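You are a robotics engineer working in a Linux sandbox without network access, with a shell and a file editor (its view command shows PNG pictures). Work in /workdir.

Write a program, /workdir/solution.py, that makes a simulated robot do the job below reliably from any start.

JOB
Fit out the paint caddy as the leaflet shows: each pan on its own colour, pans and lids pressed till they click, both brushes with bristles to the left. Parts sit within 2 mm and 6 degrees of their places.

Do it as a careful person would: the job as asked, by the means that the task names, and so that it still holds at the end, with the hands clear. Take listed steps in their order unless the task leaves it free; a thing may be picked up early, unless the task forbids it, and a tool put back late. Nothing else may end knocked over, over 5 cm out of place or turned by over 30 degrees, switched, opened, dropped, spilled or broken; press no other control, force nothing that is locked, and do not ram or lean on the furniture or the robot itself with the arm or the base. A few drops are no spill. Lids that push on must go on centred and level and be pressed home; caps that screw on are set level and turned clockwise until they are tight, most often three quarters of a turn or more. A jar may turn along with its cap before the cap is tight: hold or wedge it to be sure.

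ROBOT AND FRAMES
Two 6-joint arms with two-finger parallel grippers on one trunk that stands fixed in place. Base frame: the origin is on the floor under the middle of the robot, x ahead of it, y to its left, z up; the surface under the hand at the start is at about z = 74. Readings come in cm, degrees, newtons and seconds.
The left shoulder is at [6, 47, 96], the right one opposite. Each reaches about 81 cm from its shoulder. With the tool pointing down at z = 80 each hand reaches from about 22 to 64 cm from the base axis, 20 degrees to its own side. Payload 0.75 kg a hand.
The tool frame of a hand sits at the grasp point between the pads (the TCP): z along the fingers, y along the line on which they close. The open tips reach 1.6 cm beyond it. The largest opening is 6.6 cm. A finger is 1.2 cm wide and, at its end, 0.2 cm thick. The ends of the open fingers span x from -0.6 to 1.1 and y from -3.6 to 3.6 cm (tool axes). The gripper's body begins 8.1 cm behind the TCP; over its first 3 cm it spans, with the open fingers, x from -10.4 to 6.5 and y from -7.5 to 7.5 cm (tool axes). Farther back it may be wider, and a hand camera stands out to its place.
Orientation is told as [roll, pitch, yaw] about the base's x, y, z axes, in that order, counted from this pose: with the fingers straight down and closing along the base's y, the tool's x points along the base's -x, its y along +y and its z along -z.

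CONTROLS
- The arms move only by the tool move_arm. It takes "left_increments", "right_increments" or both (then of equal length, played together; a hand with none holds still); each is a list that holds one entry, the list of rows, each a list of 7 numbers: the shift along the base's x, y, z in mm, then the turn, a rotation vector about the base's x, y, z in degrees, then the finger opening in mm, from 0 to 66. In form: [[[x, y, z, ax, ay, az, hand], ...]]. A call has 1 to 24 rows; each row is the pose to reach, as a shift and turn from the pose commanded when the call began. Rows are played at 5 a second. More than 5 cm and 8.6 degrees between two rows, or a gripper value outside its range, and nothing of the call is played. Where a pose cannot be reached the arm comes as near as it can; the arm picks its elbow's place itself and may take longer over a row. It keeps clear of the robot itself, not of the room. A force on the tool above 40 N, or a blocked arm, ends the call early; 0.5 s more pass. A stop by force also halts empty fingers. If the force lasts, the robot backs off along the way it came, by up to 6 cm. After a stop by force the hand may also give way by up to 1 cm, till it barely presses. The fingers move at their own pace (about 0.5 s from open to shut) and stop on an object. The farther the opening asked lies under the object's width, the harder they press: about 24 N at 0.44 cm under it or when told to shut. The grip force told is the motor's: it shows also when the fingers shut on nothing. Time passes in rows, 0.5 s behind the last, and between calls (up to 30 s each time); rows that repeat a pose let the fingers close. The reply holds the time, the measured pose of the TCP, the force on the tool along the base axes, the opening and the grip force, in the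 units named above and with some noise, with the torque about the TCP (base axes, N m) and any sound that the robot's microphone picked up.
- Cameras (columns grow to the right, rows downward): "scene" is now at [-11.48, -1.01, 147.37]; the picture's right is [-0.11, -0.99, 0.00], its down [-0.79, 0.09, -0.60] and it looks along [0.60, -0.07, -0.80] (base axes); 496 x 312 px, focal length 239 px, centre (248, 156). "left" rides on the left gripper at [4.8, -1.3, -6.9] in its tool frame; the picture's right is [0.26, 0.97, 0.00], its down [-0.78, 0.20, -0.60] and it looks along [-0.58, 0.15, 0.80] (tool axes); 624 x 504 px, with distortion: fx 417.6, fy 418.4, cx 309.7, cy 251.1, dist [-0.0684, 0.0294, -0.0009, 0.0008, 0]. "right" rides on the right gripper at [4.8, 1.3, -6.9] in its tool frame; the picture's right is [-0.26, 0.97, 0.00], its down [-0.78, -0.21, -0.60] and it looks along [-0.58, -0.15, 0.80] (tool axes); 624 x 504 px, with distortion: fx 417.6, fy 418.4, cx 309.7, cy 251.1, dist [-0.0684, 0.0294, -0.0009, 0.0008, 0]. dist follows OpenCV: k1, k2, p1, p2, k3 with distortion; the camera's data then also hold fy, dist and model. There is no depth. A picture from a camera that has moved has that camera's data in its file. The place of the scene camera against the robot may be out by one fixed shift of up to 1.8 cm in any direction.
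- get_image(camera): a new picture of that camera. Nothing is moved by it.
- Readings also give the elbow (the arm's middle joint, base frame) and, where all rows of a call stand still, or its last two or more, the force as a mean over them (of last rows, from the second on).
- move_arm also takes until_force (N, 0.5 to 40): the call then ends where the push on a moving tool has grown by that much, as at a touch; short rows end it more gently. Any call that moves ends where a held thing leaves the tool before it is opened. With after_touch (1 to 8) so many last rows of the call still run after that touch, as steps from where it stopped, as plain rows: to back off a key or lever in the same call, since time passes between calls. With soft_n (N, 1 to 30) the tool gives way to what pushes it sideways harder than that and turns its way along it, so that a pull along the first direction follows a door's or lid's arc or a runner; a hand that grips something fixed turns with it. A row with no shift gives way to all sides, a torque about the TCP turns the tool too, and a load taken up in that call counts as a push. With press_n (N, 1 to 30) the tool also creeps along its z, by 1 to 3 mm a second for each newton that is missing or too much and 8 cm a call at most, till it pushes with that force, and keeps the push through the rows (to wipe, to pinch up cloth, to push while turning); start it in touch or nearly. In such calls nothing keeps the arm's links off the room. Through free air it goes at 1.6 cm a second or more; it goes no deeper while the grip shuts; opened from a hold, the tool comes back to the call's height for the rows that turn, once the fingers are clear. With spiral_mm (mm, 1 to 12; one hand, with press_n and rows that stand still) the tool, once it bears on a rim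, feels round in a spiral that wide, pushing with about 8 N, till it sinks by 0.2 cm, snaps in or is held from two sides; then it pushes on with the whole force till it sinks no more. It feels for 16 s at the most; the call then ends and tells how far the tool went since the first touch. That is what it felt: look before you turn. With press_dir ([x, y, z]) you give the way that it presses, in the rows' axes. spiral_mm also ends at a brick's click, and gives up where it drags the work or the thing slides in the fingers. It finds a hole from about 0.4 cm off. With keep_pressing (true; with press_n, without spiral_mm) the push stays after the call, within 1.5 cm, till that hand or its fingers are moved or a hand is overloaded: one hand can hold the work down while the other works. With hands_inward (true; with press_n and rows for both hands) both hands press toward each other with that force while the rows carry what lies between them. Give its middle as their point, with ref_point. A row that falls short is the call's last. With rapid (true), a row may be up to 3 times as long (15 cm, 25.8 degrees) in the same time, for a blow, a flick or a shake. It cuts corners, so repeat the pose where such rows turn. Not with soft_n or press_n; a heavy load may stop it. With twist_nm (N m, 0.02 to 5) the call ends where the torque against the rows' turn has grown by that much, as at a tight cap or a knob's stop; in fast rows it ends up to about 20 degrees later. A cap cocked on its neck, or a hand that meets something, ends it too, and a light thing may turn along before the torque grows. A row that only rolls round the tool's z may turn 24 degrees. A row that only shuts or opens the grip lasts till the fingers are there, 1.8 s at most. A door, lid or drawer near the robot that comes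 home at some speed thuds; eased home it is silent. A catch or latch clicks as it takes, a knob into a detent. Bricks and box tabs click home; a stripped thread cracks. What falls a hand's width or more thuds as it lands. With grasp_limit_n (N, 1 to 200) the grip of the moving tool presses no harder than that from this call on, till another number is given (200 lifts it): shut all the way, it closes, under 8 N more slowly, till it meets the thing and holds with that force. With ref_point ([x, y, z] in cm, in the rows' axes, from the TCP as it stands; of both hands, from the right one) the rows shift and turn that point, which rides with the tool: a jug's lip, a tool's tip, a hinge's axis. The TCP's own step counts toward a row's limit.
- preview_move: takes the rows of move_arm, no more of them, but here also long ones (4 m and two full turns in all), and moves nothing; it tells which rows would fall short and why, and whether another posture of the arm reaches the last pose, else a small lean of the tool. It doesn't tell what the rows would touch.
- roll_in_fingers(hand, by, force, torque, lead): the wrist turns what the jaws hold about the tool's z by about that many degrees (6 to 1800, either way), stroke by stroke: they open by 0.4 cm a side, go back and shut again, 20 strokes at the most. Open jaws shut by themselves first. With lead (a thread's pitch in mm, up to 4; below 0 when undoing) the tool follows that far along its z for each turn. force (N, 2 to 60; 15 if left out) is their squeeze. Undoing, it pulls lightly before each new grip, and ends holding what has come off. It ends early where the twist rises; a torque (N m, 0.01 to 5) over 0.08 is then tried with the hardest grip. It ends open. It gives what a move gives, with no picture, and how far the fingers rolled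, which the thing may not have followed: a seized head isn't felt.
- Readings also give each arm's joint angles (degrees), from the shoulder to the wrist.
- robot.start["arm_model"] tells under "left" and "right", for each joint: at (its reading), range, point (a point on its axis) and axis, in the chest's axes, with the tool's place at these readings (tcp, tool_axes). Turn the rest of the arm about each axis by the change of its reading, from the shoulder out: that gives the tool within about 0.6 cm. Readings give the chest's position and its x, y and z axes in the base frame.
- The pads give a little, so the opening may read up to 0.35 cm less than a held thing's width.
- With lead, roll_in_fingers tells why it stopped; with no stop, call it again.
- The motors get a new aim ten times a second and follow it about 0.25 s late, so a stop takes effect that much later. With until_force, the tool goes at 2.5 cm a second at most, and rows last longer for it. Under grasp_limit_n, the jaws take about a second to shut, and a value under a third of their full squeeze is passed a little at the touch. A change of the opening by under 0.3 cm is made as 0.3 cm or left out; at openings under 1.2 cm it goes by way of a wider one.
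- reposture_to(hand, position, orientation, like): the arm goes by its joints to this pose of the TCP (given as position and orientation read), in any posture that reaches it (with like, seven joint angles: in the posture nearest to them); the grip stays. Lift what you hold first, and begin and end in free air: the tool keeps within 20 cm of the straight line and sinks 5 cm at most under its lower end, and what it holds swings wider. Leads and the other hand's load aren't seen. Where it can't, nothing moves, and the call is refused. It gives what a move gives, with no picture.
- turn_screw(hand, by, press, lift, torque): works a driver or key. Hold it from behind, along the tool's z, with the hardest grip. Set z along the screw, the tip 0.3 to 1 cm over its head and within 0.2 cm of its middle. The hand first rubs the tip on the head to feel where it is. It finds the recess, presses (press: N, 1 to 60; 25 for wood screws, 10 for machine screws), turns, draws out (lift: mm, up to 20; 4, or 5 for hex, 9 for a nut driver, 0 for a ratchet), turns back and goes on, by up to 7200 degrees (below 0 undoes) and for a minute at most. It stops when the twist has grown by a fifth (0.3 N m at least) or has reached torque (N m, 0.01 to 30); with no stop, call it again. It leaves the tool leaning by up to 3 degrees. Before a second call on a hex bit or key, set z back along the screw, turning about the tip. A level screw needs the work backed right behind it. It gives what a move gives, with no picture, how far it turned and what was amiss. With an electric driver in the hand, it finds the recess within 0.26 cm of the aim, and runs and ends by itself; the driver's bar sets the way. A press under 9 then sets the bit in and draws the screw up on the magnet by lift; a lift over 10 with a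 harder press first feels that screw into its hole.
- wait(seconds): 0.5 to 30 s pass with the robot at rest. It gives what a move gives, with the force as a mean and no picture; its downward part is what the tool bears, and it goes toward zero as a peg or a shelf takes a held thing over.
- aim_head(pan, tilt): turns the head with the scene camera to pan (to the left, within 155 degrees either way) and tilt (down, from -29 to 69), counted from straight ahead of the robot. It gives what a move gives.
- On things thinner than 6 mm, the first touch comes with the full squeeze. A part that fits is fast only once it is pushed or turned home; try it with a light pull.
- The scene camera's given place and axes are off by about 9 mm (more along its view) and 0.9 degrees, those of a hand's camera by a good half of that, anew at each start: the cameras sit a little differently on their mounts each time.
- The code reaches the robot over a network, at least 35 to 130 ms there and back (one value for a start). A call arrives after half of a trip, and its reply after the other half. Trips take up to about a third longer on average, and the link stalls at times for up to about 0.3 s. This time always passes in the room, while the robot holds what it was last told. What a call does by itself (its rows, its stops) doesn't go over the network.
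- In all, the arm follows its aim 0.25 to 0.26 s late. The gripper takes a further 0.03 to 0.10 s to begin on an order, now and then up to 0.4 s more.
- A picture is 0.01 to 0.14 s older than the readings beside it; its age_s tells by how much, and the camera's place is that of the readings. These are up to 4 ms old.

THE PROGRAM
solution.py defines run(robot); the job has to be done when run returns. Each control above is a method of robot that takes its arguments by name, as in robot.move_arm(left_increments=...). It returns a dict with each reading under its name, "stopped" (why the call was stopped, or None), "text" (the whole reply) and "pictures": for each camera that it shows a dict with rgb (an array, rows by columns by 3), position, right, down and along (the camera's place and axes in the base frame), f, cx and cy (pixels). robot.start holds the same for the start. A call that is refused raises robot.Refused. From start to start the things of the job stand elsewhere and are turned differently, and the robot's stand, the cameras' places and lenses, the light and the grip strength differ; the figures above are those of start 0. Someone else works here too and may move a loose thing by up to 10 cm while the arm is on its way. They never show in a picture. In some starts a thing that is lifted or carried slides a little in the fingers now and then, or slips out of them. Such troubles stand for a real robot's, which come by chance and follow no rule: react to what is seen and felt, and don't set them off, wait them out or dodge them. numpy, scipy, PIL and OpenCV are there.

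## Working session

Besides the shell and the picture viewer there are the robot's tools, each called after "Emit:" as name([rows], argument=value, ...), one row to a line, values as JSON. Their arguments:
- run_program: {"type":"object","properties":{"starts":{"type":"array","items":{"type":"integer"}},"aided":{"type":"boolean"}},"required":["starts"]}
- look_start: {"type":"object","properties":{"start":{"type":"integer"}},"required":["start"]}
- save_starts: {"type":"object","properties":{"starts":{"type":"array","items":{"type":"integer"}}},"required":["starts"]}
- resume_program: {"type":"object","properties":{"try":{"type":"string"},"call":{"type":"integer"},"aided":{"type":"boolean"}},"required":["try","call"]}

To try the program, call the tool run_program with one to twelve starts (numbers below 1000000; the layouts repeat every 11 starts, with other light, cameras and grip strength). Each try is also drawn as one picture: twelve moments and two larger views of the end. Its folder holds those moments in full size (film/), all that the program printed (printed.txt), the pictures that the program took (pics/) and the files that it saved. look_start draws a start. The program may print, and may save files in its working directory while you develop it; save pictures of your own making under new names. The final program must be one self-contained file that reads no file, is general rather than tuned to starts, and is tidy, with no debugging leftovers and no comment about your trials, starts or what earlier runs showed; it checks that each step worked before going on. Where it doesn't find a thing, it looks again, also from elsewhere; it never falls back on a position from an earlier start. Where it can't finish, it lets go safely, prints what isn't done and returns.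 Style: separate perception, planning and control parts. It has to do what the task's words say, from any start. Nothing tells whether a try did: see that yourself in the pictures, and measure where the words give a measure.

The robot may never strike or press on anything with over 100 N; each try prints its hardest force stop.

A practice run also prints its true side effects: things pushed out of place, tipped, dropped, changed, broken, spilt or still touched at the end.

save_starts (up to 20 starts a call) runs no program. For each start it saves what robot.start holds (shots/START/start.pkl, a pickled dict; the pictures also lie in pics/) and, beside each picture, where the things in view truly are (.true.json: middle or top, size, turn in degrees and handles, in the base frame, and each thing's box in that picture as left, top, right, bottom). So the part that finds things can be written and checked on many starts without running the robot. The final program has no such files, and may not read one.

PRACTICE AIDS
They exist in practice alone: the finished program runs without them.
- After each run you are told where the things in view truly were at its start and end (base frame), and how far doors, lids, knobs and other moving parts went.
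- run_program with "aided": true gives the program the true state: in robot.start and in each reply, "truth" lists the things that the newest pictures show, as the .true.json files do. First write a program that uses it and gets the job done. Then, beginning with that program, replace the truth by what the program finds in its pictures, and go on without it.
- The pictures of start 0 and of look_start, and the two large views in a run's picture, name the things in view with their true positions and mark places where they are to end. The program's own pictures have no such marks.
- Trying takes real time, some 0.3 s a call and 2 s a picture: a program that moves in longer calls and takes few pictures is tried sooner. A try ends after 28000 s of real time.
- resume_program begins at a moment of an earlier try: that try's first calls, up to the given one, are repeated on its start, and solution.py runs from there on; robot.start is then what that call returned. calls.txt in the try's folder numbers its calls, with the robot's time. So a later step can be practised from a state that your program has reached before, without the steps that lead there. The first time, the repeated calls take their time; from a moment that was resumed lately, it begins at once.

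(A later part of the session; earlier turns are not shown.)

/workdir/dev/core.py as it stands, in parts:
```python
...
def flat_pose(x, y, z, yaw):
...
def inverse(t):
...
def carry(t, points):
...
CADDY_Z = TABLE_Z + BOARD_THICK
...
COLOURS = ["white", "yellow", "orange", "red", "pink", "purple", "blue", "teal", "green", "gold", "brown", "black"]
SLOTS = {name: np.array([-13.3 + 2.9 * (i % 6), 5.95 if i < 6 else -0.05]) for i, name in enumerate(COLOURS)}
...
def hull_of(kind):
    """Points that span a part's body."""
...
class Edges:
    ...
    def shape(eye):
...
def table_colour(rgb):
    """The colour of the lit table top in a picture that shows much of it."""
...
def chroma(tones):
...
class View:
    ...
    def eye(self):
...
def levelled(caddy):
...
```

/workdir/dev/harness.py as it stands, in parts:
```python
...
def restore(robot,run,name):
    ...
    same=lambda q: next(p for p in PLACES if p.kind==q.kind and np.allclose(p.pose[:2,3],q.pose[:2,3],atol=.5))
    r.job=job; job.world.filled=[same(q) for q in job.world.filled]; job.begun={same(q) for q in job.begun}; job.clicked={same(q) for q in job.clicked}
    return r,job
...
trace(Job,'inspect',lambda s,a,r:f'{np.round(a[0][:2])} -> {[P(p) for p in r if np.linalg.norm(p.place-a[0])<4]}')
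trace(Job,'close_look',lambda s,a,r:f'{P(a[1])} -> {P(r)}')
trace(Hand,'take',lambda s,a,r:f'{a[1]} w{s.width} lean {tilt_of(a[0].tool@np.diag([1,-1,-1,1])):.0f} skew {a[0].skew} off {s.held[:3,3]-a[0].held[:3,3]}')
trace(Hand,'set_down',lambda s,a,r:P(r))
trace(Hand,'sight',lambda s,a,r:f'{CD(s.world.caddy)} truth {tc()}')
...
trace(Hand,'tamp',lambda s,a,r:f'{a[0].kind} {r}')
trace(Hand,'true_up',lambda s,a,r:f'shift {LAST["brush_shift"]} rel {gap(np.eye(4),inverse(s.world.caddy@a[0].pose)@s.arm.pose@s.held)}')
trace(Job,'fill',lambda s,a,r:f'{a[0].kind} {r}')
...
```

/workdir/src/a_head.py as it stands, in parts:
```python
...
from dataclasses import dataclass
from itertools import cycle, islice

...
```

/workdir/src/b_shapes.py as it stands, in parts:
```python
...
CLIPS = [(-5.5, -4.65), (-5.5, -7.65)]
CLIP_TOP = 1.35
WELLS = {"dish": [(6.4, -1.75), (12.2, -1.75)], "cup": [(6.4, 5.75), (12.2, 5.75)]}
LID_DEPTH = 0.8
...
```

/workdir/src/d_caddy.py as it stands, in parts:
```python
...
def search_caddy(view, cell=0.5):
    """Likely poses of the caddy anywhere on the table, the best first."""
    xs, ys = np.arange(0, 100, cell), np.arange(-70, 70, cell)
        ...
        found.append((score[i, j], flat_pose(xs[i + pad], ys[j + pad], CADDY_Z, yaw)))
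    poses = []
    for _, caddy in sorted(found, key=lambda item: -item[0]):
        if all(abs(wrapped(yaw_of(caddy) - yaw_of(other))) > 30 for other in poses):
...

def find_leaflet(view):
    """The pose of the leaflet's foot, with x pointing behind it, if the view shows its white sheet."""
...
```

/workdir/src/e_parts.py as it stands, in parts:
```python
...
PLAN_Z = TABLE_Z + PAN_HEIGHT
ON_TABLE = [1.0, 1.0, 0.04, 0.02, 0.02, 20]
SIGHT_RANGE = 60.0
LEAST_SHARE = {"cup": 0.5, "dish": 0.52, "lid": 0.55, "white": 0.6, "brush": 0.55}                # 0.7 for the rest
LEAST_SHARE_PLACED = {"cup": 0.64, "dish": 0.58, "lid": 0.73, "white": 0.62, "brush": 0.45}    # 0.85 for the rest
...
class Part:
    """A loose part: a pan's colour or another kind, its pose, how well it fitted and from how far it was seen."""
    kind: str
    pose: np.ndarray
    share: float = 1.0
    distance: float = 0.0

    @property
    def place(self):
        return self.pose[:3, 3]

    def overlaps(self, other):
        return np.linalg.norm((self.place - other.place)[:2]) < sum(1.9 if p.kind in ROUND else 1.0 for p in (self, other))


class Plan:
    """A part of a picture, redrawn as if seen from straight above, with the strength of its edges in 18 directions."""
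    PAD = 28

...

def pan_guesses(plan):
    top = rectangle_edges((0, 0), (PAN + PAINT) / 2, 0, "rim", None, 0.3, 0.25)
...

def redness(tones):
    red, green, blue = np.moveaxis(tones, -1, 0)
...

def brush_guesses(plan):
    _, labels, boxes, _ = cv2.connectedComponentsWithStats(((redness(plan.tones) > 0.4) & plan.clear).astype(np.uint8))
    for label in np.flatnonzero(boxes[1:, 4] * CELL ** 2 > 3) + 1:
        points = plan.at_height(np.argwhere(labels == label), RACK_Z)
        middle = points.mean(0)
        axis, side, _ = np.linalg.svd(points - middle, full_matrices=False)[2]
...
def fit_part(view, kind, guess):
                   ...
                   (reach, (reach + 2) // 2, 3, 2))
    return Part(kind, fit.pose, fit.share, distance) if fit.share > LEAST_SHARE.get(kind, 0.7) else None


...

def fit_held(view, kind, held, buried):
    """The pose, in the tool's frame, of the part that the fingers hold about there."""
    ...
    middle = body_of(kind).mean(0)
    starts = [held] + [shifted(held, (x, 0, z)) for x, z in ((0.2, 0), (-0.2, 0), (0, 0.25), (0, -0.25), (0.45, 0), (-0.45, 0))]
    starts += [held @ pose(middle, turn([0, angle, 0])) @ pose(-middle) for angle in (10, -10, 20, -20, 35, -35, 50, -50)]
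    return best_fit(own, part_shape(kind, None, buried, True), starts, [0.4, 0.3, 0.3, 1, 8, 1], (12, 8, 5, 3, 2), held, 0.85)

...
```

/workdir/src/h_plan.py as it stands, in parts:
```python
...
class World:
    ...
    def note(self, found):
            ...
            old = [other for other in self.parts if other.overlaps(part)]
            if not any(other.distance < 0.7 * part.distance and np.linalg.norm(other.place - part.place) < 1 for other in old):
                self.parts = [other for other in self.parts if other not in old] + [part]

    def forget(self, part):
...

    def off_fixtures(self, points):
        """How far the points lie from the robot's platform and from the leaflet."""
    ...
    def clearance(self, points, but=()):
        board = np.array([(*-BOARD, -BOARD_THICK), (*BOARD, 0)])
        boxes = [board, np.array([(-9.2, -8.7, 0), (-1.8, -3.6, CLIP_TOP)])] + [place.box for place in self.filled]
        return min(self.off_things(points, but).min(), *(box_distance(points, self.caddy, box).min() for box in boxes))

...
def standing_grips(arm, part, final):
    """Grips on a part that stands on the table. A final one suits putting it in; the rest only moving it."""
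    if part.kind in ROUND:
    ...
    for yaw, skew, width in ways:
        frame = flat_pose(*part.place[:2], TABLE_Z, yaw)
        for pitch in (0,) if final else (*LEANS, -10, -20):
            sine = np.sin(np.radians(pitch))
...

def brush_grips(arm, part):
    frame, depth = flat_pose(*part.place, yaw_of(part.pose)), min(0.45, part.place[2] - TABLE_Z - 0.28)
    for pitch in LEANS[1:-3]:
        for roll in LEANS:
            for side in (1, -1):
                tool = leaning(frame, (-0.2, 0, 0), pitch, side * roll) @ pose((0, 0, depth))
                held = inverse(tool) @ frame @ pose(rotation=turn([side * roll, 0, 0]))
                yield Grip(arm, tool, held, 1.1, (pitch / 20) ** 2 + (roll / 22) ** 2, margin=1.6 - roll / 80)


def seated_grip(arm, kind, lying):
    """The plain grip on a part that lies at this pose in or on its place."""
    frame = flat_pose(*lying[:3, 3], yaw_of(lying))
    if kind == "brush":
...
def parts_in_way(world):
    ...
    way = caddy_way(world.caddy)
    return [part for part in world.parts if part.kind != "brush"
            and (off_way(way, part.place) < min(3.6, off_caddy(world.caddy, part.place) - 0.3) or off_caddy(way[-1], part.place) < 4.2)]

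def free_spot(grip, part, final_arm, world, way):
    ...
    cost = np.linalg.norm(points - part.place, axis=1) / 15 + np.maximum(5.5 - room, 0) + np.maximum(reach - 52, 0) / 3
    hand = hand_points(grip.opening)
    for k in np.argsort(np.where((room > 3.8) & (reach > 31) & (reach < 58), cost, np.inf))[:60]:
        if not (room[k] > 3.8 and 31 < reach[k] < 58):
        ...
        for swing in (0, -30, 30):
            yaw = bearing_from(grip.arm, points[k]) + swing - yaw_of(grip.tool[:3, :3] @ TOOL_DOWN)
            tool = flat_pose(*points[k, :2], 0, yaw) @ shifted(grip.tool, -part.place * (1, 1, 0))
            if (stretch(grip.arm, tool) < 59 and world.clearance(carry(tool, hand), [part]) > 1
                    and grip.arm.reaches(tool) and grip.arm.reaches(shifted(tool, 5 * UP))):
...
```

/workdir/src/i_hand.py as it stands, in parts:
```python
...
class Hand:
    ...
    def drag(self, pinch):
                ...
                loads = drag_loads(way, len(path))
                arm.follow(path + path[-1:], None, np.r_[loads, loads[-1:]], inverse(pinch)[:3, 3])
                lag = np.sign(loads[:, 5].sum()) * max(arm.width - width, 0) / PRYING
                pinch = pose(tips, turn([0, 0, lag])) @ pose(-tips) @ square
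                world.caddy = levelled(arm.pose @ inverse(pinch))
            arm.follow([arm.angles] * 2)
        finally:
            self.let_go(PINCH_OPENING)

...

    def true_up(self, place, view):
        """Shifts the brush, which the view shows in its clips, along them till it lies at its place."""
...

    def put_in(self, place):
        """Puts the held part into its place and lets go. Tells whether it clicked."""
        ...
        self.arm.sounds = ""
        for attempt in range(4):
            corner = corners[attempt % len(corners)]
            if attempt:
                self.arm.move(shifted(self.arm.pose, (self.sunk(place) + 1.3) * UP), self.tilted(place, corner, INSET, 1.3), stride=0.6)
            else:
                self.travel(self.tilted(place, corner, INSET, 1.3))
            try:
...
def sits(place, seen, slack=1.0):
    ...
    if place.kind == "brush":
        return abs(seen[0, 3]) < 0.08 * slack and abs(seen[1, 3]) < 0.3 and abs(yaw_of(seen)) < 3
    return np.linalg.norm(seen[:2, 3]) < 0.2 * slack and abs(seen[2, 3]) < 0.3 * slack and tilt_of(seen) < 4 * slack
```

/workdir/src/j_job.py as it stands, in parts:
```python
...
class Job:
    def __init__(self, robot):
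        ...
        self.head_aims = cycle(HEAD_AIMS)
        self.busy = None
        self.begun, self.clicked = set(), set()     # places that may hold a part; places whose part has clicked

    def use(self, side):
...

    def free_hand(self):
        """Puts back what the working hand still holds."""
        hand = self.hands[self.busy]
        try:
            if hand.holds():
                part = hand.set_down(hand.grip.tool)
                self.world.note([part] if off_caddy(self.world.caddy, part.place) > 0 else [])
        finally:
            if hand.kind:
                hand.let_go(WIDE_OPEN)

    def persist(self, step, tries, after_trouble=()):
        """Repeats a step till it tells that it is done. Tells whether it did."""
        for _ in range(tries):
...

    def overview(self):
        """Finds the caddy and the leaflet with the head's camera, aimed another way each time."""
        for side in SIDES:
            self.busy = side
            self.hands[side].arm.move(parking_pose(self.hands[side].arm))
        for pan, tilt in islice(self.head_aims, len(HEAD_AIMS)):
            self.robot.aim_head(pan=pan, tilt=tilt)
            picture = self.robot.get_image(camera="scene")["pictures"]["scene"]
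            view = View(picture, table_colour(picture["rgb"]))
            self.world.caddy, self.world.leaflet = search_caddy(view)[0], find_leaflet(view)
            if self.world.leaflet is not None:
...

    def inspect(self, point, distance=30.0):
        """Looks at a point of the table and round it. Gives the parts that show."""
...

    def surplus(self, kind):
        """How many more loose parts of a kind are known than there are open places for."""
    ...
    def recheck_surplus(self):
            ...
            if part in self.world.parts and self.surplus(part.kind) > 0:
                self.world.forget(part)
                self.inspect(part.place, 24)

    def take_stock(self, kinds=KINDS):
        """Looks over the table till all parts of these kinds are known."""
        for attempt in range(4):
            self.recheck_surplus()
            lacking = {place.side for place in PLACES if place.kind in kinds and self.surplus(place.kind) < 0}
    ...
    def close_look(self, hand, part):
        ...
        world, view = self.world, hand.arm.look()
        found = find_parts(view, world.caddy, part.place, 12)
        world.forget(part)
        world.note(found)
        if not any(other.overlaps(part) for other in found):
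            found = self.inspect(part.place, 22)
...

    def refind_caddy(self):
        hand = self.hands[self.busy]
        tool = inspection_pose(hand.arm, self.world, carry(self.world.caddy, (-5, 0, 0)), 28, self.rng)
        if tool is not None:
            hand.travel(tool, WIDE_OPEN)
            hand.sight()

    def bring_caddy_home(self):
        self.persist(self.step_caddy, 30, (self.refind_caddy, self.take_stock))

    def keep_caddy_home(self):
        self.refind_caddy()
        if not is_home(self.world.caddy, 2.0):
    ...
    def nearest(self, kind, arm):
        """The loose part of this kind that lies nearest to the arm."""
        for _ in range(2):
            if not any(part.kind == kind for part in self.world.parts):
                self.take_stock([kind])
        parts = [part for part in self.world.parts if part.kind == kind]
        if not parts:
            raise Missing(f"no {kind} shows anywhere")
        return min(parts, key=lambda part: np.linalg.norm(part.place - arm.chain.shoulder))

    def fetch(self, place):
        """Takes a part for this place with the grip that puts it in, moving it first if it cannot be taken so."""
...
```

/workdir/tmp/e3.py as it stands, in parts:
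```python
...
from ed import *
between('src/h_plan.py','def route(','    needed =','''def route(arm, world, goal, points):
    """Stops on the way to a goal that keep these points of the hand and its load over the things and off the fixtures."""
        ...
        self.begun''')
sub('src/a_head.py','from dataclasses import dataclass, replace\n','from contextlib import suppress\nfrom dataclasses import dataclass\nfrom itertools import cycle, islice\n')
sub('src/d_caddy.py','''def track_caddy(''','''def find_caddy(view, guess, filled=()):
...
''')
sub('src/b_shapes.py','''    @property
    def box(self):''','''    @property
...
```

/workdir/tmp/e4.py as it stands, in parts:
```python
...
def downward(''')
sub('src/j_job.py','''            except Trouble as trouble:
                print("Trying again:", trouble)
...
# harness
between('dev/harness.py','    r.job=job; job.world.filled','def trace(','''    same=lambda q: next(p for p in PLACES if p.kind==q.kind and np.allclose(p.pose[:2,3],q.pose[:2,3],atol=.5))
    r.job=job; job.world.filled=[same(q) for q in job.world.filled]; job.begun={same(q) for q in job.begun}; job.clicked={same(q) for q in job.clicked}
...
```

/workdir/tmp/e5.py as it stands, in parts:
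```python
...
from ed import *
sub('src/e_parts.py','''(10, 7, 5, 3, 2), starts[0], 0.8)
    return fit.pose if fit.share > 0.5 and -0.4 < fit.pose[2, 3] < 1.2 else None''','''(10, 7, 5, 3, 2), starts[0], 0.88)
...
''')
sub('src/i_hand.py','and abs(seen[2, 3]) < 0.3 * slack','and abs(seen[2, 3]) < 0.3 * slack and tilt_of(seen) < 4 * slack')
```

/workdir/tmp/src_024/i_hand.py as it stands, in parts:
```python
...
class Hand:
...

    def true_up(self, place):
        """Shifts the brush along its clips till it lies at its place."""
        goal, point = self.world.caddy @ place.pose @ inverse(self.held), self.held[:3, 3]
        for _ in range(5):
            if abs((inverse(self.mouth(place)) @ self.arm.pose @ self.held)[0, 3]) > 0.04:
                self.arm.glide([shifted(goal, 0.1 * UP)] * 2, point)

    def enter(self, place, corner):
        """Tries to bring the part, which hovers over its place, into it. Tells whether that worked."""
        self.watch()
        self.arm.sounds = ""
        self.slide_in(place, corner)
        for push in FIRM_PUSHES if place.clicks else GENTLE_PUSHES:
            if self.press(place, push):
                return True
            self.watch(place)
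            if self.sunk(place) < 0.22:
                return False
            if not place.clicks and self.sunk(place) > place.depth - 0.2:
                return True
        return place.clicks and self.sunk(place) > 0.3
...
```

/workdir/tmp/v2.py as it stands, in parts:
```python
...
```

```bash
cd /workdir && grep -E "true_up|find_in brush" runs/027_start52/trace.txt runs/027_start46/trace.txt | cut -c1-230;  python tmp/v2.py 027_start52 1 494 498; cp tmp/a.png tmp/b.png; grep -m1 true_up runs/027_start46/trace.txt; N=$(grep -m1 true_up runs/027_start46/trace.txt | sed -E 's/\[([0-9]+)\].*/\1/'); python tmp/v2.py 027_start46 1 $(seq $((N-3)) $((N+5))); python -c "
import cv2,numpy as np
a,b=cv2.imread('tmp/a.png'),cv2.imread('tmp/b.png'); w=min(a.shape[1],b.shape[1]); cv2.imwrite('tmp/a.png',np.vstack([b[:,:w],a[:504,-w:]]))"
```

```text
runs/027_start52/trace.txt:[494] true_up shift None rel [-0.04  0.    0.04  0.16 -0.01  0.1 ]
runs/027_start52/trace.txt:[498] find_in brush sits=False [-0.11  0.03 -0.    0.    0.    0.04] s0.93 T[([28.6, 8.3, 76.9], [76.1, 77.7], 90, -177.0)] [([33.6, 3.1], -87.0)]
runs/027_start52/trace.txt:[511] true_up shift None rel [-0.01  0.   -0.09  0.05 -0.23 -0.23]
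runs/027_start52/trace.txt:[515] find_in brush sits=True [ 0.01  0.   -0.   -0.    0.    0.39] s0.95 T[([28.7, 8.4, 76.9], [76.1, 77.7], 90, -177.0)] [([33.6, 3.1], -87.0)]
runs/027_start52/trace.txt:[533] true_up shift None rel [ 0.09 -0.02  0.15 -0.13 -0.44 -0.19]
runs/027_start52/trace.txt:[537] find_in brush sits=False [ 0.19 -0.   -0.    0.    0.   -0.32] s0.74 T[([28.7, 8.4, 76.9], [76.1, 77.7], 90, -177.0), ([25.7, 8.4, 76.9], [76.1, 77.8], 90, -176.0)] [([33.6, 3.1], -87.0)]
runs/027_start52/trace.txt:[548] true_up shift None rel [-0.    0.01 -0.11  0.06  0.18  0.  ]
runs/027_start52/trace.txt:[552] find_in brush sits=True [ 0.07 -0.03 -0.   -0.    0.    0.  ] s0.75 T[([28.7, 8.4, 76.9], [76.1, 77.7], 90, -177.0), ([25.7, 8.3, 76.9], [76.1, 77.7], 90, -177.0)] [([33.6, 3.1], -87.0)]
runs/027_start52/trace.txt:[562] find_in brush sits=True [-0.01  0.02  0.   -0.    0.    0.61] s0.92 T[([28.7, 8.4, 76.9], [76.1, 77.7], 90, -177.0)] [([33.6, 3.1], -87.0)]
runs/027_start52/trace.txt:[564] find_in brush sits=True [ 0.07 -0.04 -0.    0.    0.   -0.06] s0.81 T[([28.7, 8.4, 76.9], [76.1, 77.7], 90, -177.0), ([25.7, 8.3, 76.9], [76.1, 77.7], 90, -177.0)] [([33.6, 3.1], -87.0)]
runs/027_start46/trace.txt:[437] true_up shift -0.009999999999997797 rel [-0.01 -0.   -0.    0.    0.    0.  ]
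runs/027_start46/trace.txt:[441] find_in brush sits=False [ 0.11 -0.03 -0.    0.    0.   -0.21] s0.86 T[([30.0, 7.8, 76.9], [76.1, 77.7], 90, -177.0)] [([34.9, 2.5], -87.0)]
runs/027_start46/trace.txt:[457] true_up shift -0.22999999999999798 rel [-0.   -0.06  0.03 -0.2  -0.5  -0.04]
runs/027_start46/trace.txt:[461] find_in brush sits=False [ 0.13 -0.04 -0.   -0.    0.    0.07] s0.84 T[([30.0, 7.8, 76.9], [76.1, 77.7], 90, -177.0)] [([34.9, 2.5], -87.0)]
runs/027_start46/trace.txt:[478] true_up shift -0.18999999999999795 rel [-0.06 -0.03  0.01 -0.2  -0.3  -0.04]
runs/027_start46/trace.txt:[482] find_in brush sits=False [ 0.13 -0.06 -0.    0.    0.   -0.16] s0.85 T[([30.0, 7.9, 76.9], [76.1, 77.7], 90, -177.0)] [([34.9, 2.5], -87.0)]
runs/027_start46/trace.txt:[499] true_up shift -0.1299999999999979 rel [-0.04 -0.05 -0.02 -0.1  -0.3  -0.02]
runs/027_start46/trace.txt:[503] find_in brush sits=True [-0.03 -0.03 -0.    0.    0.   -0.41] s0.87 T[([30.0, 7.7, 76.9], [76.1, 77.7], 90, -177.0)] [([34.9, 2.5], -87.0)]
runs/027_start46/trace.txt:[524] true_up shift -0.249999999999998 rel [-0.12  0.07  0.02 -0.01 -0.29 -0.21]
runs/027_start46/trace.txt:[528] find_in brush sits=True [ 0.07  0.12 -0.    0.    0.   -0.29] s0.79 T[([26.9, 7.6, 76.9], [76.1, 77.7], 90, -177.0)] [([34.9, 2.5], -87.0)]
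runs/027_start46/trace.txt:[538] find_in brush sits=True [-0.03  0.   -0.   -0.    0.    0.12] s0.80 T[([30.0, 7.7, 76.9], [76.1, 77.7], 90, -177.0)] [([34.9, 2.5], -87.0)]
runs/027_start46/trace.txt:[540] find_in brush sits=True [ 0.07  0.12 -0.    0.    0.   -0.34] s0.79 T[([26.9, 7.6, 76.9], [76.1, 77.7], 90, -177.0)] [([34.9, 2.5], -87.0)]
[437] true_up shift -0.009999999999997797 rel [-0.01 -0.   -0.    0.    0.    0.  ]
```

View /workdir/tmp/a.png

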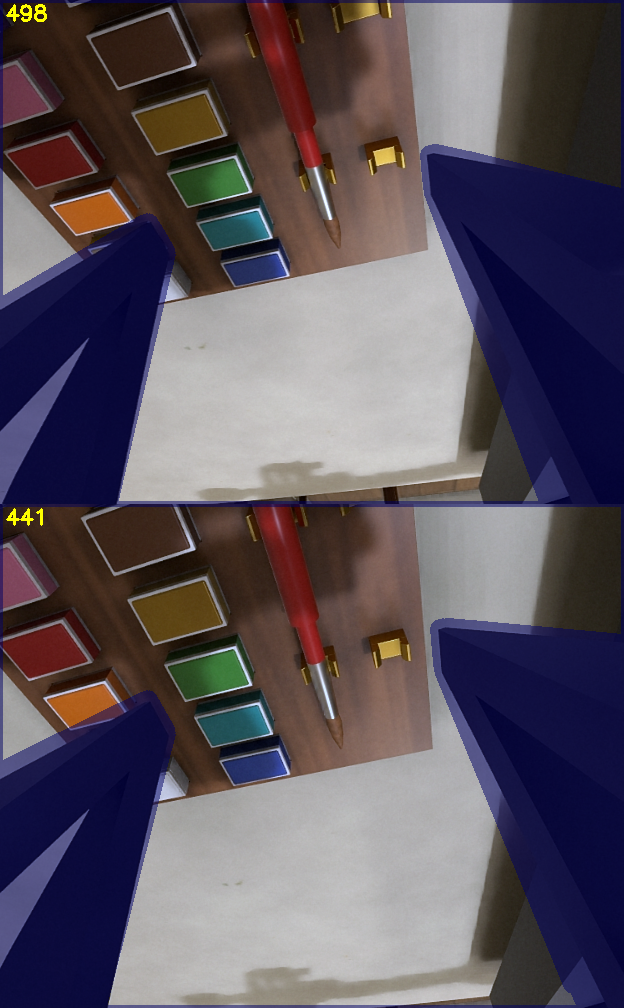

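```bash
cd /workdir && python - <<'E'
import sys; sys.path.insert(0,'/workdir/dev')
from rec import *
from dbg import *
ims=[]
for run,n in (('027_start52',494),('027_start52',511),('027_start48',500),('027_start46',457)):
    d=load(run); v=max((v for v in d['views'] if v['index']<=n),key=lambda v:v['index'])
    ims.append(draw(view_of(v),None,None,0.75))
sheet(ims,4)
E
```

```text
(no output)
```

View /workdir/tmp/a.png

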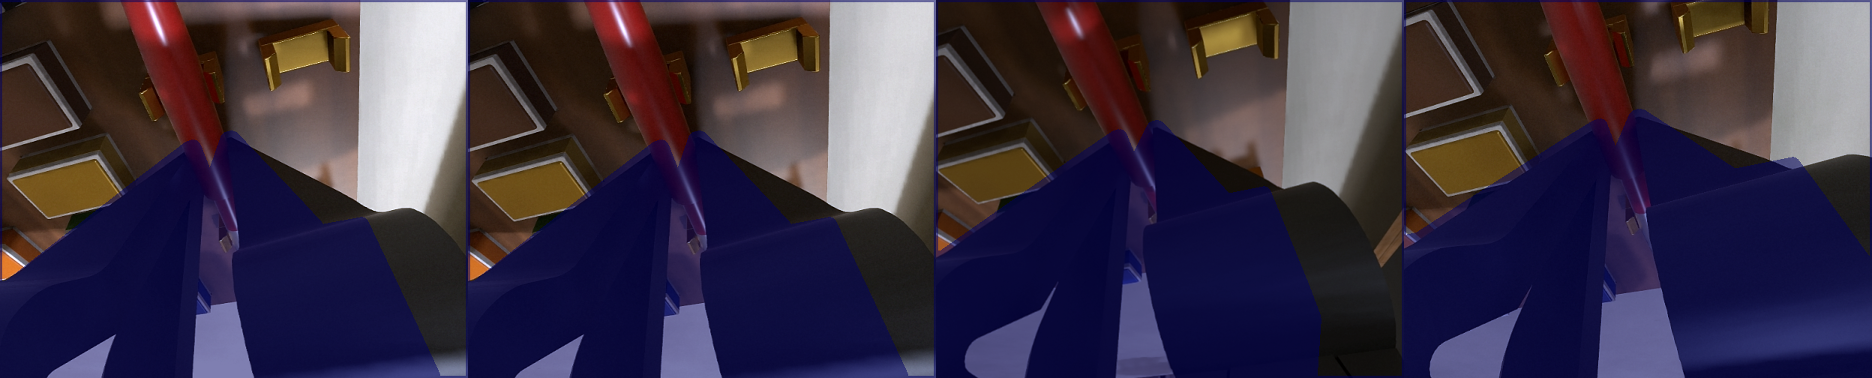

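```bash
cd /workdir && python - <<'E'
import re,glob,numpy as np
for f in sorted(glob.glob('runs/02[57]*/trace.txt')):
    L=[l for l in open(f) if 'TEXT' not in l and 'CHECK' not in l]; o=[]; first=True
    for i,l in enumerate(L):
        if 'close_look brush' in l: first=True
        if '] true_up shift' in l:
            pre=float(re.search(r'rel \[ *([-0-9.]+)',L[i-1]).group(1)); s=l.split()[3]; s=pre if s=='None' else float(s)
            post=float(re.search(r'rel \[ *([-0-9.]+)',l).group(1))
            n=next(x for x in L[i:] if 'find_in brush' in x); m=re.search(r'sits=\w+ \[ *([-0-9.]+)',n)
            if m: e=float(m.group(1))-post; o.append(f"{'R' if first else 'r'} with {e:.2f} without {e+s-pre:.2f} post {post:.2f}")
            first=False
    print(f[5:16],' | '.join(o))
E
```

```text
025_start36 R with 0.05 without -0.21 post 0.04 | r with 0.07 without 0.00 post 0.04 | r with 0.02 without -0.07 post 0.05 | R with 0.08 without -0.02 post 0.01 | r with 0.02 without -0.06 post -0.03
025_start41 R with -0.04 without 0.03 post -0.01 | R with 0.00 without 0.03 post 0.03
027_start45 R with 0.09 without -0.02 post -0.02 | R with 0.07 without -0.09 post 0.00
027_start46 R with 0.12 without 0.09 post -0.01 | r with 0.13 without 0.03 post -0.00 | r with 0.19 without 0.04 post -0.06 | r with 0.01 without 0.00 post -0.04 | R with 0.19 without 0.04 post -0.12
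027_start47 R with 0.02 without -0.21 post -0.01 | R with -0.09 without -0.16 post -0.04 | r with 0.06 without 0.00 post 0.03 | r with 0.01 without -0.15 post 0.06
027_start48 R with 0.02 without 0.02 post 0.01 | R with 0.05 without 0.05 post 0.02
027_start49 R with 0.04 without 0.00 post -0.05 | R with -0.01 without -0.05 post -0.04
027_start50 R with 0.01 without -0.03 post 0.00 | R with 0.08 without -0.08 post 0.01 | r with 0.05 without -0.08 post -0.00
027_start51 R with 0.07 without 0.06 post -0.04 | R with 0.06 without -0.05 post -0.03
027_start52 R with -0.07 without -0.07 post -0.04 | r with 0.02 without 0.02 post -0.01 | R with 0.10 without 0.10 post 0.09 | r with 0.07 without 0.07 post -0.00
027_start53 R with 0.04 without 0.09 post -0.03 | R with 0.07 without 0.15 post -0.02
027_start54 R with 0.11 without -0.02 post 0.04 | r with 0.06 without 0.01 post 0.01 | R with 0.07 without -0.13 post -0.04
027_start55 R with -0.01 without 0.02 post -0.04 | R with 0.06 without 0.04 post -0.01
```

```bash
cd /workdir && cat > tmp/v4.py <<'E'
import sys,re; sys.path.insert(0,'/workdir/dev')
from rec import *
rows=[]
for f in sorted(glob.glob('runs/02[57]*')):
    d=load(f[5:]); L=open(f+'/trace.txt').read().split('\n')
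    seen={int(l[1:l.index(']')]):float(re.search(r'sits=\w+ \[ *([-0-9.]+)',l).group(1)) for l in L if 'find_in brush' in l and 'None' not in l}
    for v in d['views']:
        if v['index'] in seen and v['truth']:
            pans=[(SLOTS[kind_of(t)],t['centre'][:2]) for t in v['truth'] if kind_of(t) in SLOTS]
            if len(pans)<5: continue
            A,B=np.array([p[0] for p in pans]),np.array([p[1] for p in pans])
            s=least_squares(lambda p:(carry(flat_pose(p[0],p[1],0,p[2]),np.c_[A,0*A[:,0]])[:,:2]-B).ravel(),[33,2,-90]).x
            C=flat_pose(s[0],s[1],CADDY_Z,s[2])
            tip=carry(inverse(C),carry(v['tool'],(0,0,9.6)))
            bs=[carry(inverse(C),t['centre']) for t in v['truth'] if kind_of(t)=='brush']
            if not bs: continue
            b=min(bs,key=lambda b:abs(b[1]-tip[1]))
            rows.append((seen[v['index']],-(b[0]+5.5),b[1]))
a=np.array(rows); print(len(a),'seen',a[:,0].mean(),'truth',a[:,1].mean(),'diff',(a[:,1]-a[:,0]).mean(),(a[:,1]-a[:,0]).std(),np.abs(a[:,1]-a[:,0]).max()); print(a[a[:,2]>-6,2].mean(),a[a[:,2]>-6,2].std(),a[a[:,2]<-6,2].mean(),a[a[:,2]<-6,2].std())
E
python tmp/v4.py
```

```text
64 seen 0.036875000000000005 truth 0.03743624442381377 diff 0.0005612444238137686 0.04046117185019513 0.08689828939427369
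-4.619168314594146 0.035202007690194166 -7.634191060367324 0.06227343141232959
```

```bash
cd /workdir && rm -rf tmp/src_027 && cp -r src tmp/src_027 && cat dev/ed.py && cat > tmp/e1.py <<'E'
import sys; sys.path.insert(0,'/workdir/dev')
from ed import *
# ---- perception
f='src/e_parts.py'
sub(f,'''ON_TABLE = [1.0, 1.0, 0.04, 0.02, 0.02, 20]
''','''ON_TABLE = [1.0, 1.0, 0.04, 0.02, 0.02, 20]
ANYHOW = [1.0, 1.0, 1.0, 15, 15, 20]
''')
sub(f,'''    """A loose part: a pan's colour or another kind, its pose, how well it fitted and from how far it was seen."""
    kind: str
    pose: np.ndarray
    share: float = 1.0
    distance: float = 0.0
''','''    """A loose part: a pan's colour or another kind, its pose, how well it fitted and from how far it was seen.

    A perched one has fallen on the caddy or on another part.
    """
    kind: str
    pose: np.ndarray
    share: float = 1.0
    distance: float = 0.0
    perched: bool = False
''')
sub(f,'''    def overlaps(self, other):
        return np.linalg.norm((self.place - other.place)[:2]) < sum(1.9 if p.kind in ROUND else 1.0 for p in (self, other))
''','''    @property
    def top(self):
        return carry(self.pose, body_of(self.kind)[1] * UP)

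    def resembles(self, other):
        return self.kind == other.kind or {self.kind, other.kind} == {"cup", "dish"}

    def overlaps(self, other):
        return (np.linalg.norm((self.place - other.place)[:2]) < sum(1.9 if p.kind in ROUND else 1.0 for p in (self, other))
                and (self.perched == other.perched or self.resembles(other)))
''')
between(f,'def pan_guesses(plan):','def redness(','''def pan_guesses(plan, base=TABLE_Z, least=0.52):
    top = rectangle_edges((0, 0), (PAN + PAINT) / 2, 0, "rim", None, 0.3, 0.25)
    scores = np.array([plan.match(top.moved(flat_pose(0, 0, 0, yaw)), base + PAN_HEIGHT) for yaw in range(0, 180, 10)])
    for i, j in peaks_of(scores.max(0), least, 0.7):
        guess = flat_pose(*plan.at_height((i, j), base + PAN_HEIGHT)[:2], base, 10 * scores[:, i, j].argmax())
        colour = paint_colour(plan.view, guess)
        if colour and (colour != "white" or scores[:, i, j].max() > 1.3 * least):
            yield colour, guess


def round_guesses(plan, base=TABLE_Z, least=0.48):
    for kind, (radius, height, bore) in ROUND.items():
        rim = joined([circle_edges((0, 0), r, 0, kind, None, 36) for r in (radius, bore) if r])
        for cell in peaks_of(plan.match(rim, base + height), least, 0.6):
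            guess = flat_pose(*plan.at_height(cell, base + height)[:2], base, 0)
            seen = tone_at(plan.view, carry(guess, grid((0, 0), (1.1, 1.1), height, (5, 5))))
            if seen is not None and (likeness(seen, tone("lid")) > 0.1 if kind == "lid" else np.linalg.norm(chroma(seen)) < 0.25):
                yield kind, guess


''')
sub(f,'''def brush_guesses(plan):
    _, labels, boxes, _ = cv2.connectedComponentsWithStats(((redness(plan.tones) > 0.4) & plan.clear).astype(np.uint8))
    for label in np.flatnonzero(boxes[1:, 4] * CELL ** 2 > 3) + 1:
        points = plan.at_height(np.argwhere(labels == label), RACK_Z)
''','''def brush_guesses(plan, base=TABLE_Z + RACK_RISE, least=0.4):
    _, labels, boxes, _ = cv2.connectedComponentsWithStats(((redness(plan.tones) > least) & plan.clear).astype(np.uint8))
    for label in np.flatnonzero(boxes[1:, 4] * CELL ** 2 > 3) + 1:
        points = plan.at_height(np.argwhere(labels == label), base + RACK_Z - RACK_RISE - TABLE_Z)
''')
sub(f,'''    return Part(kind, fit.pose, fit.share, distance) if fit.share > LEAST_SHARE.get(kind, 0.7) else None
''','''    level = flat_pose(*fit.pose[:2, 3], place[2], yaw_of(fit.pose))
    return Part(kind, level, fit.share, distance) if fit.share > LEAST_SHARE.get(kind, 0.7) else None
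''')
sub(f,'''def fit_held(view''','''def find_perched(view, kind, around, caddy, others):
    """The part of this kind, none of the others, that fits best near a point, however high it rests and if it leans; or None."""
    plan = Plan(view, around[:2] - 12, around[:2] + 12)
    guesser = brush_guesses if kind == "brush" else round_guesses if kind in ROUND else pan_guesses
    top = body_of(kind)[1] * UP
    leans = [np.eye(4)] + [pose(top, turn(20 * axis)) @ pose(-top) for axis in heading(np.arange(6) * 60.0)]

    def possible(part):
        ground = TABLE_Z if off_caddy(caddy, part.place) > 0 else CADDY_Z - RECESS
        return (part.place[2] > ground - 0.5 and tilt_of(part.pose) < 45
                and not any(part.resembles(other) and np.linalg.norm(part.top - other.top) < 1.5 for other in others))

    found = []
    for base in TABLE_Z + np.arange(6):
        for guess in (guess for name, guess in guesser(plan, base, 0.4) if name == kind and possible(Part(kind, guess))):
            fit = best_fit(view, part_shape(kind, None), [guess @ lean for lean in leans], ANYHOW, (10, 7, 5, 3, 2))
            found.append(Part(kind, fit.pose, fit.share, np.linalg.norm(view.eye - guess[:3, 3]), True))
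    found = [part for part in found if part.share > LEAST_SHARE_PLACED.get(kind, 0.85) and possible(part)]
    return max(found, key=lambda part: part.share, default=None)


def fit_held(view''')
sub(f,'''for x, z in ((0.2, 0), (-0.2, 0), (0, 0.25), (0, -0.25), (0.45, 0), (-0.45, 0))]
''','''for x, z in ((0.2, 0), (-0.2, 0), (0, 0.25), (0, -0.25), (0.45, 0), (-0.45, 0))]
    starts += [shifted(held, (0, 0, z)) for z in (0.5, 0.75, 1.0, 1.3)]
''')
# ---- planning
f='src/h_plan.py'
sub(f,'''            if not any(other.distance < 0.7 * part.distance and np.linalg.norm(other.place - part.place) < 1 for other in old):
                self.parts = [other for other in self.parts if other not in old] + [part]
''','''            nearer = [other for other in old if other.distance < 0.7 * part.distance and np.linalg.norm(other.place - part.place) < 1]
            if part.perched or not (nearer or any(other.perched for other in old)):
                self.parts = [other for other in self.parts if other not in old] + [part]
''')
sub(f,'''    def off_fixtures(self, points):''','''    def known(self):
        """The loose parts and those that are in their places."""
        return self.parts + [Part(place.kind, self.caddy @ place.pose) for place in self.filled]

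    def off_fixtures(self, points):''')
sub(f,'''        boxes = [board, np.array([(-9.2, -8.7, 0), (-1.8, -3.6, CLIP_TOP)])] + [place.box for place in self.filled]
''','''        clips = [CLIP_BOX + (x + along, y, 0) for x, y in CLIPS for along in (-3, 3)]
        boxes = [board] + clips + [place.box for place in self.filled]
''')
sub('src/b_shapes.py','CLIP_TOP = 1.35\n','CLIP_BOX = np.array([(-0.7, -1.05, 0), (0.7, 1.05, 1.35)])\n')
sub(f,'''    """Grips on a part that stands on the table. A final one suits putting it in; the rest only moving it."""''','''    """Grips on a part that stands upright. A final one suits putting it in; the rest only moving it."""''')
sub(f,'''        frame = flat_pose(*part.place[:2], TABLE_Z, yaw)
''','''        frame = part.pose @ flat_pose(0, 0, 0, yaw - yaw_of(part.pose))
''')
between(f,'def brush_grips(arm, part):','def seated_grip(','''def brush_grips(arm, part):
    slope = np.degrees(np.arcsin(part.pose[2, 0]))
    frame = flat_pose(*part.place, yaw_of(part.pose)) @ pose(rotation=turn([0, -slope, 0]))
    depth = 0.2 if part.perched else min(0.45, part.place[2] - TABLE_Z - 0.28)
    for pitch in LEANS[1:-3]:
        for roll in LEANS:
            for side in (1, -1):
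                tool = leaning(frame, (-0.2, 0, 0), pitch, side * roll) @ pose((0, 0, depth))
                held = inverse(tool) @ frame @ pose(rotation=turn([side * roll, 0, 0]))
                yield Grip(arm, tool, held, 1.1, (pitch / 20) ** 2 + (roll / 22) ** 2, margin=1.6 - roll / 80)


''')
sub(f,'''    return [part for part in world.parts if part.kind != "brush"
            and (off_way''','''    return [part for part in world.parts if part.perched or part.kind != "brush"
            and (off_way''')
sub(f,'''    hand = hand_points(grip.opening)
    for k in''','''    hand, height = hand_points(grip.opening), RACK_Z if part.kind == "brush" else TABLE_Z
    for k in''')
sub(f,'''            yaw = bearing_from(grip.arm, points[k]) + swing - yaw_of(grip.tool[:3, :3] @ TOOL_DOWN)
            tool = flat_pose(*points[k, :2], 0, yaw) @ shifted(grip.tool, -part.place * (1, 1, 0))
''','''            yaw = bearing_from(grip.arm, points[k]) + swing - yaw_of(taken[:3, :3] @ TOOL_DOWN)
            tool = flat_pose(*points[k, :2], height, yaw) @ taken
''')
sub(f,'''    for k in np.argsort(np.where((room''','''    taken = inverse(part.pose) @ grip.tool
    for k in np.argsort(np.where((room''')
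# ---- hand
f='src/i_hand.py'
sub(f,'''                arm.follow(path + path[-1:], None, np.r_[loads, loads[-1:]], inverse(pinch)[:3, 3])
                lag = np.sign(loads[:, 5].sum()) * max(arm.width - width, 0) / PRYING
                pinch = pose(tips, turn([0, 0, lag])) @ pose(-tips) @ square
                world.caddy = levelled(arm.pose @ inverse(pinch))
''','''                try:
                    arm.follow(path + path[-1:], None, np.r_[loads, loads[-1:]], inverse(pinch)[:3, 3])
                finally:
                    lag = np.sign(loads[:, 5].sum()) * max(arm.width - width, 0) / PRYING
                    pinch = pose(tips, turn([0, 0, lag])) @ pose(-tips) @ square
                    world.caddy = levelled(arm.pose @ inverse(pinch))
''')
between(f,'    def true_up(self','    def put_in(','''    def true_up(self, place):
        """Shifts the brush along its clips till it lies at its place."""
        seat = self.world.caddy @ place.pose
        for _ in range(5):
            if abs((inverse(seat) @ self.arm.pose @ self.held)[0, 3]) > 0.04:
                self.arm.glide([shifted(seat @ inverse(self.held), 0.1 * UP)] * 2, self.held[:3, 3])

    def enter(self, place, corner):
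        """Tries to bring the part, which hovers over its place, into it. Tells whether that worked."""
        self.watch()
        self.slide_in(place, corner)
        if self.press(place, FIRM_PUSH if place.clicks else GENTLE_PUSH):
            return True
        self.watch(place)
        entered = self.sunk(place) > (place.depth - 0.25 if self.kind == "brush" else 0.16)
        if entered and self.kind == "brush":
            self.true_up(place)
        return entered

''')
sub(f,'abs(seen[0, 3]) < 0.08 * slack','abs(seen[0, 3]) < 0.09 * slack')
# ---- job
f='src/j_job.py'
sub(f,'''        self.busy = None
''','''        self.busy = None
        self.falls = {}                             # where a part of each kind last left the fingers
''')
sub(f,'''        """Puts back what the working hand still holds."""
        hand = self.hands[self.busy]
        try:
            if hand.holds():
                part = hand.set_down(hand.grip.tool)
                self.world.note([part] if off_caddy(self.world.caddy, part.place) > 0 else [])
        finally:
            if hand.kind:
                hand.let_go(WIDE_OPEN)
''','''        """Puts back what the working hand still holds, or notes where it has lost it."""
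        hand = self.hands[self.busy]
        try:
            if hand.holds():
                part = hand.set_down(hand.grip.tool)
                self.falls[part.kind] = part.place
                if off_caddy(self.world.caddy, part.place) > 0 and abs(part.place[2] - TABLE_Z) < 0.3:
                    self.world.note([part])
        finally:
            if hand.kind:
                self.falls[hand.kind] = carry(hand.arm.pose, hand.held[:3, 3])
                hand.let_go(WIDE_OPEN)
''')
sub(f,'''    def overview(self):
        """Finds the caddy and the leaflet with the head's camera, aimed another way each time."""
        for side in SIDES:
            self.busy = side
            self.hands[side].arm.move(parking_pose(self.hands[side].arm))
        for pan, tilt in islice(self.head_aims, len(HEAD_AIMS)):
            self.robot.aim_head(pan=pan, tilt=tilt)
            picture = self.robot.get_image(camera="scene")["pictures"]["scene"]
            view = View(picture, table_colour(picture["rgb"]))
            self.world.caddy''','''    def head_view(self):
        """A picture from the head's camera, aimed another way each time."""
        pan, tilt = next(self.head_aims)
        self.robot.aim_head(pan=pan, tilt=tilt)
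        picture = self.robot.get_image(camera="scene")["pictures"]["scene"]
        return View(picture, table_colour(picture["rgb"]))

    def overview(self):
        """Finds the caddy and the leaflet roughly."""
        for side in SIDES:
            self.busy = side
            self.hands[side].arm.move(parking_pose(self.hands[side].arm))
        for _ in HEAD_AIMS:
            view = self.head_view()
            self.world.caddy''')
sub('src/a_head.py','import cycle, islice','import cycle')
between(f,'    def inspect(self','    def surplus(','''    def look_at(self, point, distance):
        """A hand's picture of a point, or None if no arm can show it."""
        hand = self.use(self.busy if abs(point[1]) < 8 else "left" if point[1] > 0 else "right")
        tool = inspection_pose(hand.arm, self.world, point, distance, self.rng)
        if tool is not None:
            hand.travel(tool, WIDE_OPEN)
            return hand.arm.look()

    def inspect(self, point, distance):
        """Looks at a point of the table and round it. Gives the parts that show."""
        view = self.look_at(point, distance)
        found = find_parts(view, self.world.caddy, point, 20) if view else []
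        self.world.note(found)
        return found

    def seek_fallen(self, kind, point):
        """Looks from several sides for a part that fell near this point, on the table or on what stands there."""
        world = self.world
        for spread in (0, 2, 3, 5, 7, 9):
            target = np.r_[point[:2], CADDY_Z] + spread * heading(self.rng.uniform(0, 360))
            view = self.look_at(target, 22 + spread)
            part = view and find_perched(view, kind, target, world.caddy, world.known())
            if part:
                return world.note([settled(view, world.caddy, part)])

''')
sub(f,'''        for attempt in range(4):
            self.recheck_surplus()
''','''        for attempt in range(4):
            for kind, point in self.falls.items():
                if kind in kinds and self.surplus(kind) < 0:
                    self.seek_fallen(kind, point)
            self.recheck_surplus()
''')
sub(f,'''        found = find_parts(view, world.caddy, part.place, 12)
        world.forget(part)
        world.note(found)
''','''        world.forget(part)
        if part.perched:
            found = [find_perched(view, part.kind, part.place, world.caddy, world.known()) or part]
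        else:
            found = find_parts(view, world.caddy, part.place, 12)
        world.note(found)
''')
sub(f,'''    def refind_caddy(self):
        hand = self.hands[self.busy]
        tool = inspection_pose(hand.arm, self.world, carry(self.world.caddy, (-5, 0, 0)), 28, self.rng)
        if tool is not None:
            hand.travel(tool, WIDE_OPEN)
            hand.sight()
''','''    def refind_caddy(self):
        """Looks for the caddy where it should be and, if it is not there, where the head's camera shows it."""
        world = self.world
        for _ in range(3):
            view = self.look_at(carry(world.caddy, (-5, 0, 0)), 28)
            fit = view and find_caddy(view, world.caddy, world.filled)
            if fit:
                world.caddy = levelled(fit.pose)
                return
            self.park(self.busy)
            world.caddy = search_caddy(self.head_view())[0]
''')
sub(f,'''        """The loose part of this kind that lies nearest to the arm."""
        for _ in range(2):
            if not any(part.kind == kind for part in self.world.parts):
                self.take_stock([kind])
''','''        """The loose part of this kind that is perched, or else lies nearest to the arm."""
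        for _ in range(2):
            if self.surplus(kind) < 0:
                self.take_stock([kind])
''')
sub(f,'key=lambda part: np.linalg.norm(part.place - arm.chain.shoulder))\n\n    def fetch','key=lambda part: (not part.perched, np.linalg.norm(part.place - arm.chain.shoulder)))\n\n    def fetch')
sub('src/e_parts.py','''def fit_held(view''','''def settled(view, caddy, part):
    """The perched part as one on the table, if it is level and about that low."""
    rest = TABLE_Z - body_of(part.kind)[0, 2]
    sight = part.place - view.eye
    guess = flat_pose(*(part.place + sight * (rest - part.place[2]) / sight[2]), yaw_of(part.pose))
    low = part.place[2] < rest + 0.5 and off_caddy(caddy, part.place) > 0
    lying = fit_part(view, part.kind, guess) if low else None
    return lying if lying and lying.share > part.share - 0.15 else part


def fit_held(view''')
E
python tmp/e1.py && ./build.sh && python -c "
import sys; sys.path.insert(0,'dev'); import core" && grep -n "\[0\]" src/j_job.py; grep -n "search_caddy" src/*
```

```text
def sub(path,old,new,count=1):
    path='/workdir/'+path; s=open(path).read(); assert old in s,(path,old); open(path,'w').write(s.replace(old,new,count))
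def between(path,start,end,new):
    path='/workdir/'+path; s=open(path).read(); a=s.index(start); b=len(s) if end is None else s.index(end,a); open(path,'w').write(s[:a]+new+s[b:])
76:            self.world.caddy, self.world.leaflet = search_caddy(view)[0], find_leaflet(view)
229:            world.caddy = search_caddy(self.head_view())[0]
src/d_caddy.py:5:def search_caddy(view, cell=0.5):
src/d_caddy.py:49:    fits = [sight_caddy(view, start, filled) for start in (guess, search_caddy(view)[0])]
src/j_job.py:76:            self.world.caddy, self.world.leaflet = search_caddy(view)[0], find_leaflet(view)
src/j_job.py:229:            world.caddy = search_caddy(self.head_view())[0]
```

```bash
cd /workdir && cat > tmp/e2.py <<'E'
import sys; sys.path.insert(0,'/workdir/dev')
from ed import *
f='src/d_caddy.py'
sub(f,'"""Likely poses of the caddy anywhere on the table, the best first."""','"""The likeliest pose of the caddy anywhere on the table."""')
between(f,'    poses = []\n    for _, caddy in sorted(found','def find_leaflet','    return max(found, key=lambda item: item[0])[1]\n\n\n')
sub(f,'search_caddy(view)[0]','search_caddy(view)')
f='src/j_job.py'
sub(f,'search_caddy(view)[0]','search_caddy(view)')
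sub(f,'search_caddy(self.head_view())[0]','search_caddy(self.head_view())')
between(f,'    def free_hand(','    def persist(','''    def free_hand(self):
        """Puts back what the working hand still holds, and notes where it has put or lost it."""
        hand = self.hands[self.busy]
        try:
            if hand.holds():
                part = hand.set_down(hand.grip.tool)
                self.last_left[part.kind] = part.place
        finally:
            if hand.kind:
                self.last_left[hand.kind] = carry(hand.arm.pose, hand.held[:3, 3])
                hand.let_go(WIDE_OPEN)

''')
sub(f,"self.falls = {}                             # where a part of each kind last left the fingers","self.last_left = {}                         # where a part of each kind was last lost or put back")
sub(f,'self.falls.items()','self.last_left.items()')
sub(f,'''            if part:
                return world.note([settled(view, world.caddy, part)])
''','''            if part:
                part = settled(view, world.caddy, part)
                world.note([part])
                return part
''')
sub(f,'''        if part.perched:
            found = [find_perched(view, part.kind, part.place, world.caddy, world.known()) or part]
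        else:
            found = find_parts(view, world.caddy, part.place, 12)
        world.note(found)
''','''        if part.perched:
            return find_perched(view, part.kind, part.place, world.caddy, world.known()) or self.seek_fallen(part.kind, part.place)
        found = find_parts(view, world.caddy, part.place, 12)
        world.note(found)
''')
f='src/h_plan.py'
between(f,'    depth = 0.2 if part.perched','def seated_grip(','''    deepest = min(0.45, part.place[2] - TABLE_Z - 0.28)
    for pitch, roll, side, less in product(LEANS[1:-3], LEANS, (1, -1), (0, 0.15, 0.3)[:3 if part.perched else 1]):
        tool = leaning(frame, (-0.2, 0, 0), pitch, side * roll) @ pose((0, 0, deepest - less))
        held = inverse(tool) @ frame @ pose(rotation=turn([side * roll, 0, 0]))
        yield Grip(arm, tool, held, 1.1, (pitch / 20) ** 2 + (roll / 22) ** 2 + 25 * less, margin=1.6 - roll / 80)


''')
sub('src/a_head.py','import cycle','import cycle, product')
f='dev/harness.py'
sub(f,"f'shift {LAST[\"brush_shift\"]} rel","f'rel")
sub(f,"trace(Hand,'set_down'","""PP=lambda p: p and f'{p.kind} {p.place} tilt {tilt_of(p.pose):.0f} yaw {yaw_of(p.pose):.0f} s{p.share:.2f} perched {p.perched}'
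trace(Job,'seek_fallen',lambda s,a,r:f'{a[0]} {a[1]} -> {PP(r)} T{[(t["centre"],t["foot_top_z"][0],t["tilt"]) for t in truths(a[0])]}')
trace(Job,'refind_caddy',lambda s,a,r:f'{CD(s.world.caddy)} truth {tc()}')
trace(Hand,'set_down'""")
sub(f,"{P(a[1])} -> {P(r)}'","{P(a[1])} -> {PP(r) if a[1].perched else P(r)}'")
sub(f,"r.job=job;","r.job=job; job.__dict__.setdefault('last_left',{});")
E
python tmp/e2.py && ./build.sh && cat > dev/chaos.py <<'E'
"""dev only: opens the fingers at random moments of a carry, to practise the recovery"""
from harness import *
RNG=np.random.default_rng()
CH=dict(pan=.45,other=.65,late=.5,count={},most=2)
_travel=Hand.travel
def travel(s,goal,opening=None):
    if s.kind and Rec.now.tag!='free_hand' and CH['count'].get(s.kind,0)<CH['most']*(1 if s.kind in COLOURS else 2) and RNG.random()<CH['pan' if s.kind in COLOURS else 'other']:
        arm=s.arm; points=np.r_[hand_points(arm.opening),carry(s.held,hull_of(s.kind))]
        path=arm.path_through(route(arm,s.world,goal,points)); n=len(path)
        if n>5:
            k=int(RNG.integers(int(n*.55) if RNG.random()<CH['late'] else 2,n))
            CH['count'][s.kind]=CH['count'].get(s.kind,0)+1
            sent=[]; arm.play=lambda c: sent.extend(c)
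            try: arm.follow((path+path[-1:]*3)[:k+3])
            finally: del arm.play
            if len(sent)>20: arm.play(np.array(sent[:-8])); sent=sent[-8:]
            origin=arm.chain.forward(arm.command); steps=[gap(origin,arm.chain.forward(c)) for c in sent]
            rows=[[float(v) for v in (*st[:3]*10,*st[3:],10*(min(s.width+.8,6.6) if i>=len(steps)-3 else arm.opening))] for i,st in enumerate(steps)]
            arm.take_reading(arm.robot.move_arm(**{arm.side+'_increments':[rows]})); arm.command=sent[-1]
            arm.set_opening(arm.opening)
            log('CHAOS',s.kind,k,n,arm.pose[:3,3])
            raise Trouble('chaos')
    return _travel(s,goal,opening)
Hand.travel=travel
trace(Job,'free_hand')
E
cat > tmp/v5.py <<'E'
import sys; sys.path.insert(0,'/workdir/dev')
from rec import *
d=load('027_start50')
for v in d['views']:
    if v['index'] in (374,396,440,442,470,472):
        t=time.time(); p=find_perched(view_of(v),'dish',np.array([43,-19,76.]),flat_pose(33.85,2.07,CADDY_Z,-87.5),[Part('cup',flat_pose(56.3,-19.3,74,0))])
        print(v['index'],p and (p.place,tilt_of(p.pose),p.share),time.time()-t)
E
python tmp/v5.py
```

```text
374 (array([ 44.79, -21.47,  75.11]), np.float64(0.6389158199219247), np.float64(0.9262295081967213)) 1.2966892719268799
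396 (array([ 44.69, -21.48,  75.24]), np.float64(0.6717313861920073), np.float64(0.9672131147540983)) 0.9364616870880127
440 (array([ 44.7 , -21.43,  75.25]), np.float64(0.08104978523781814), np.float64(0.9245283018867925)) 1.0189740657806396
442 (array([ 44.73, -21.52,  75.13]), np.float64(1.1128656934446948), np.float64(0.8852459016393442)) 1.0588760375976562
470 (array([ 44.7 , -21.43,  75.22]), np.float64(0.11384162464137933), np.float64(0.9622641509433962)) 0.8384709358215332
472 (array([ 44.79, -21.56,  75.08]), np.float64(0.768599719588307), np.float64(0.92)) 1.678455114364624
```

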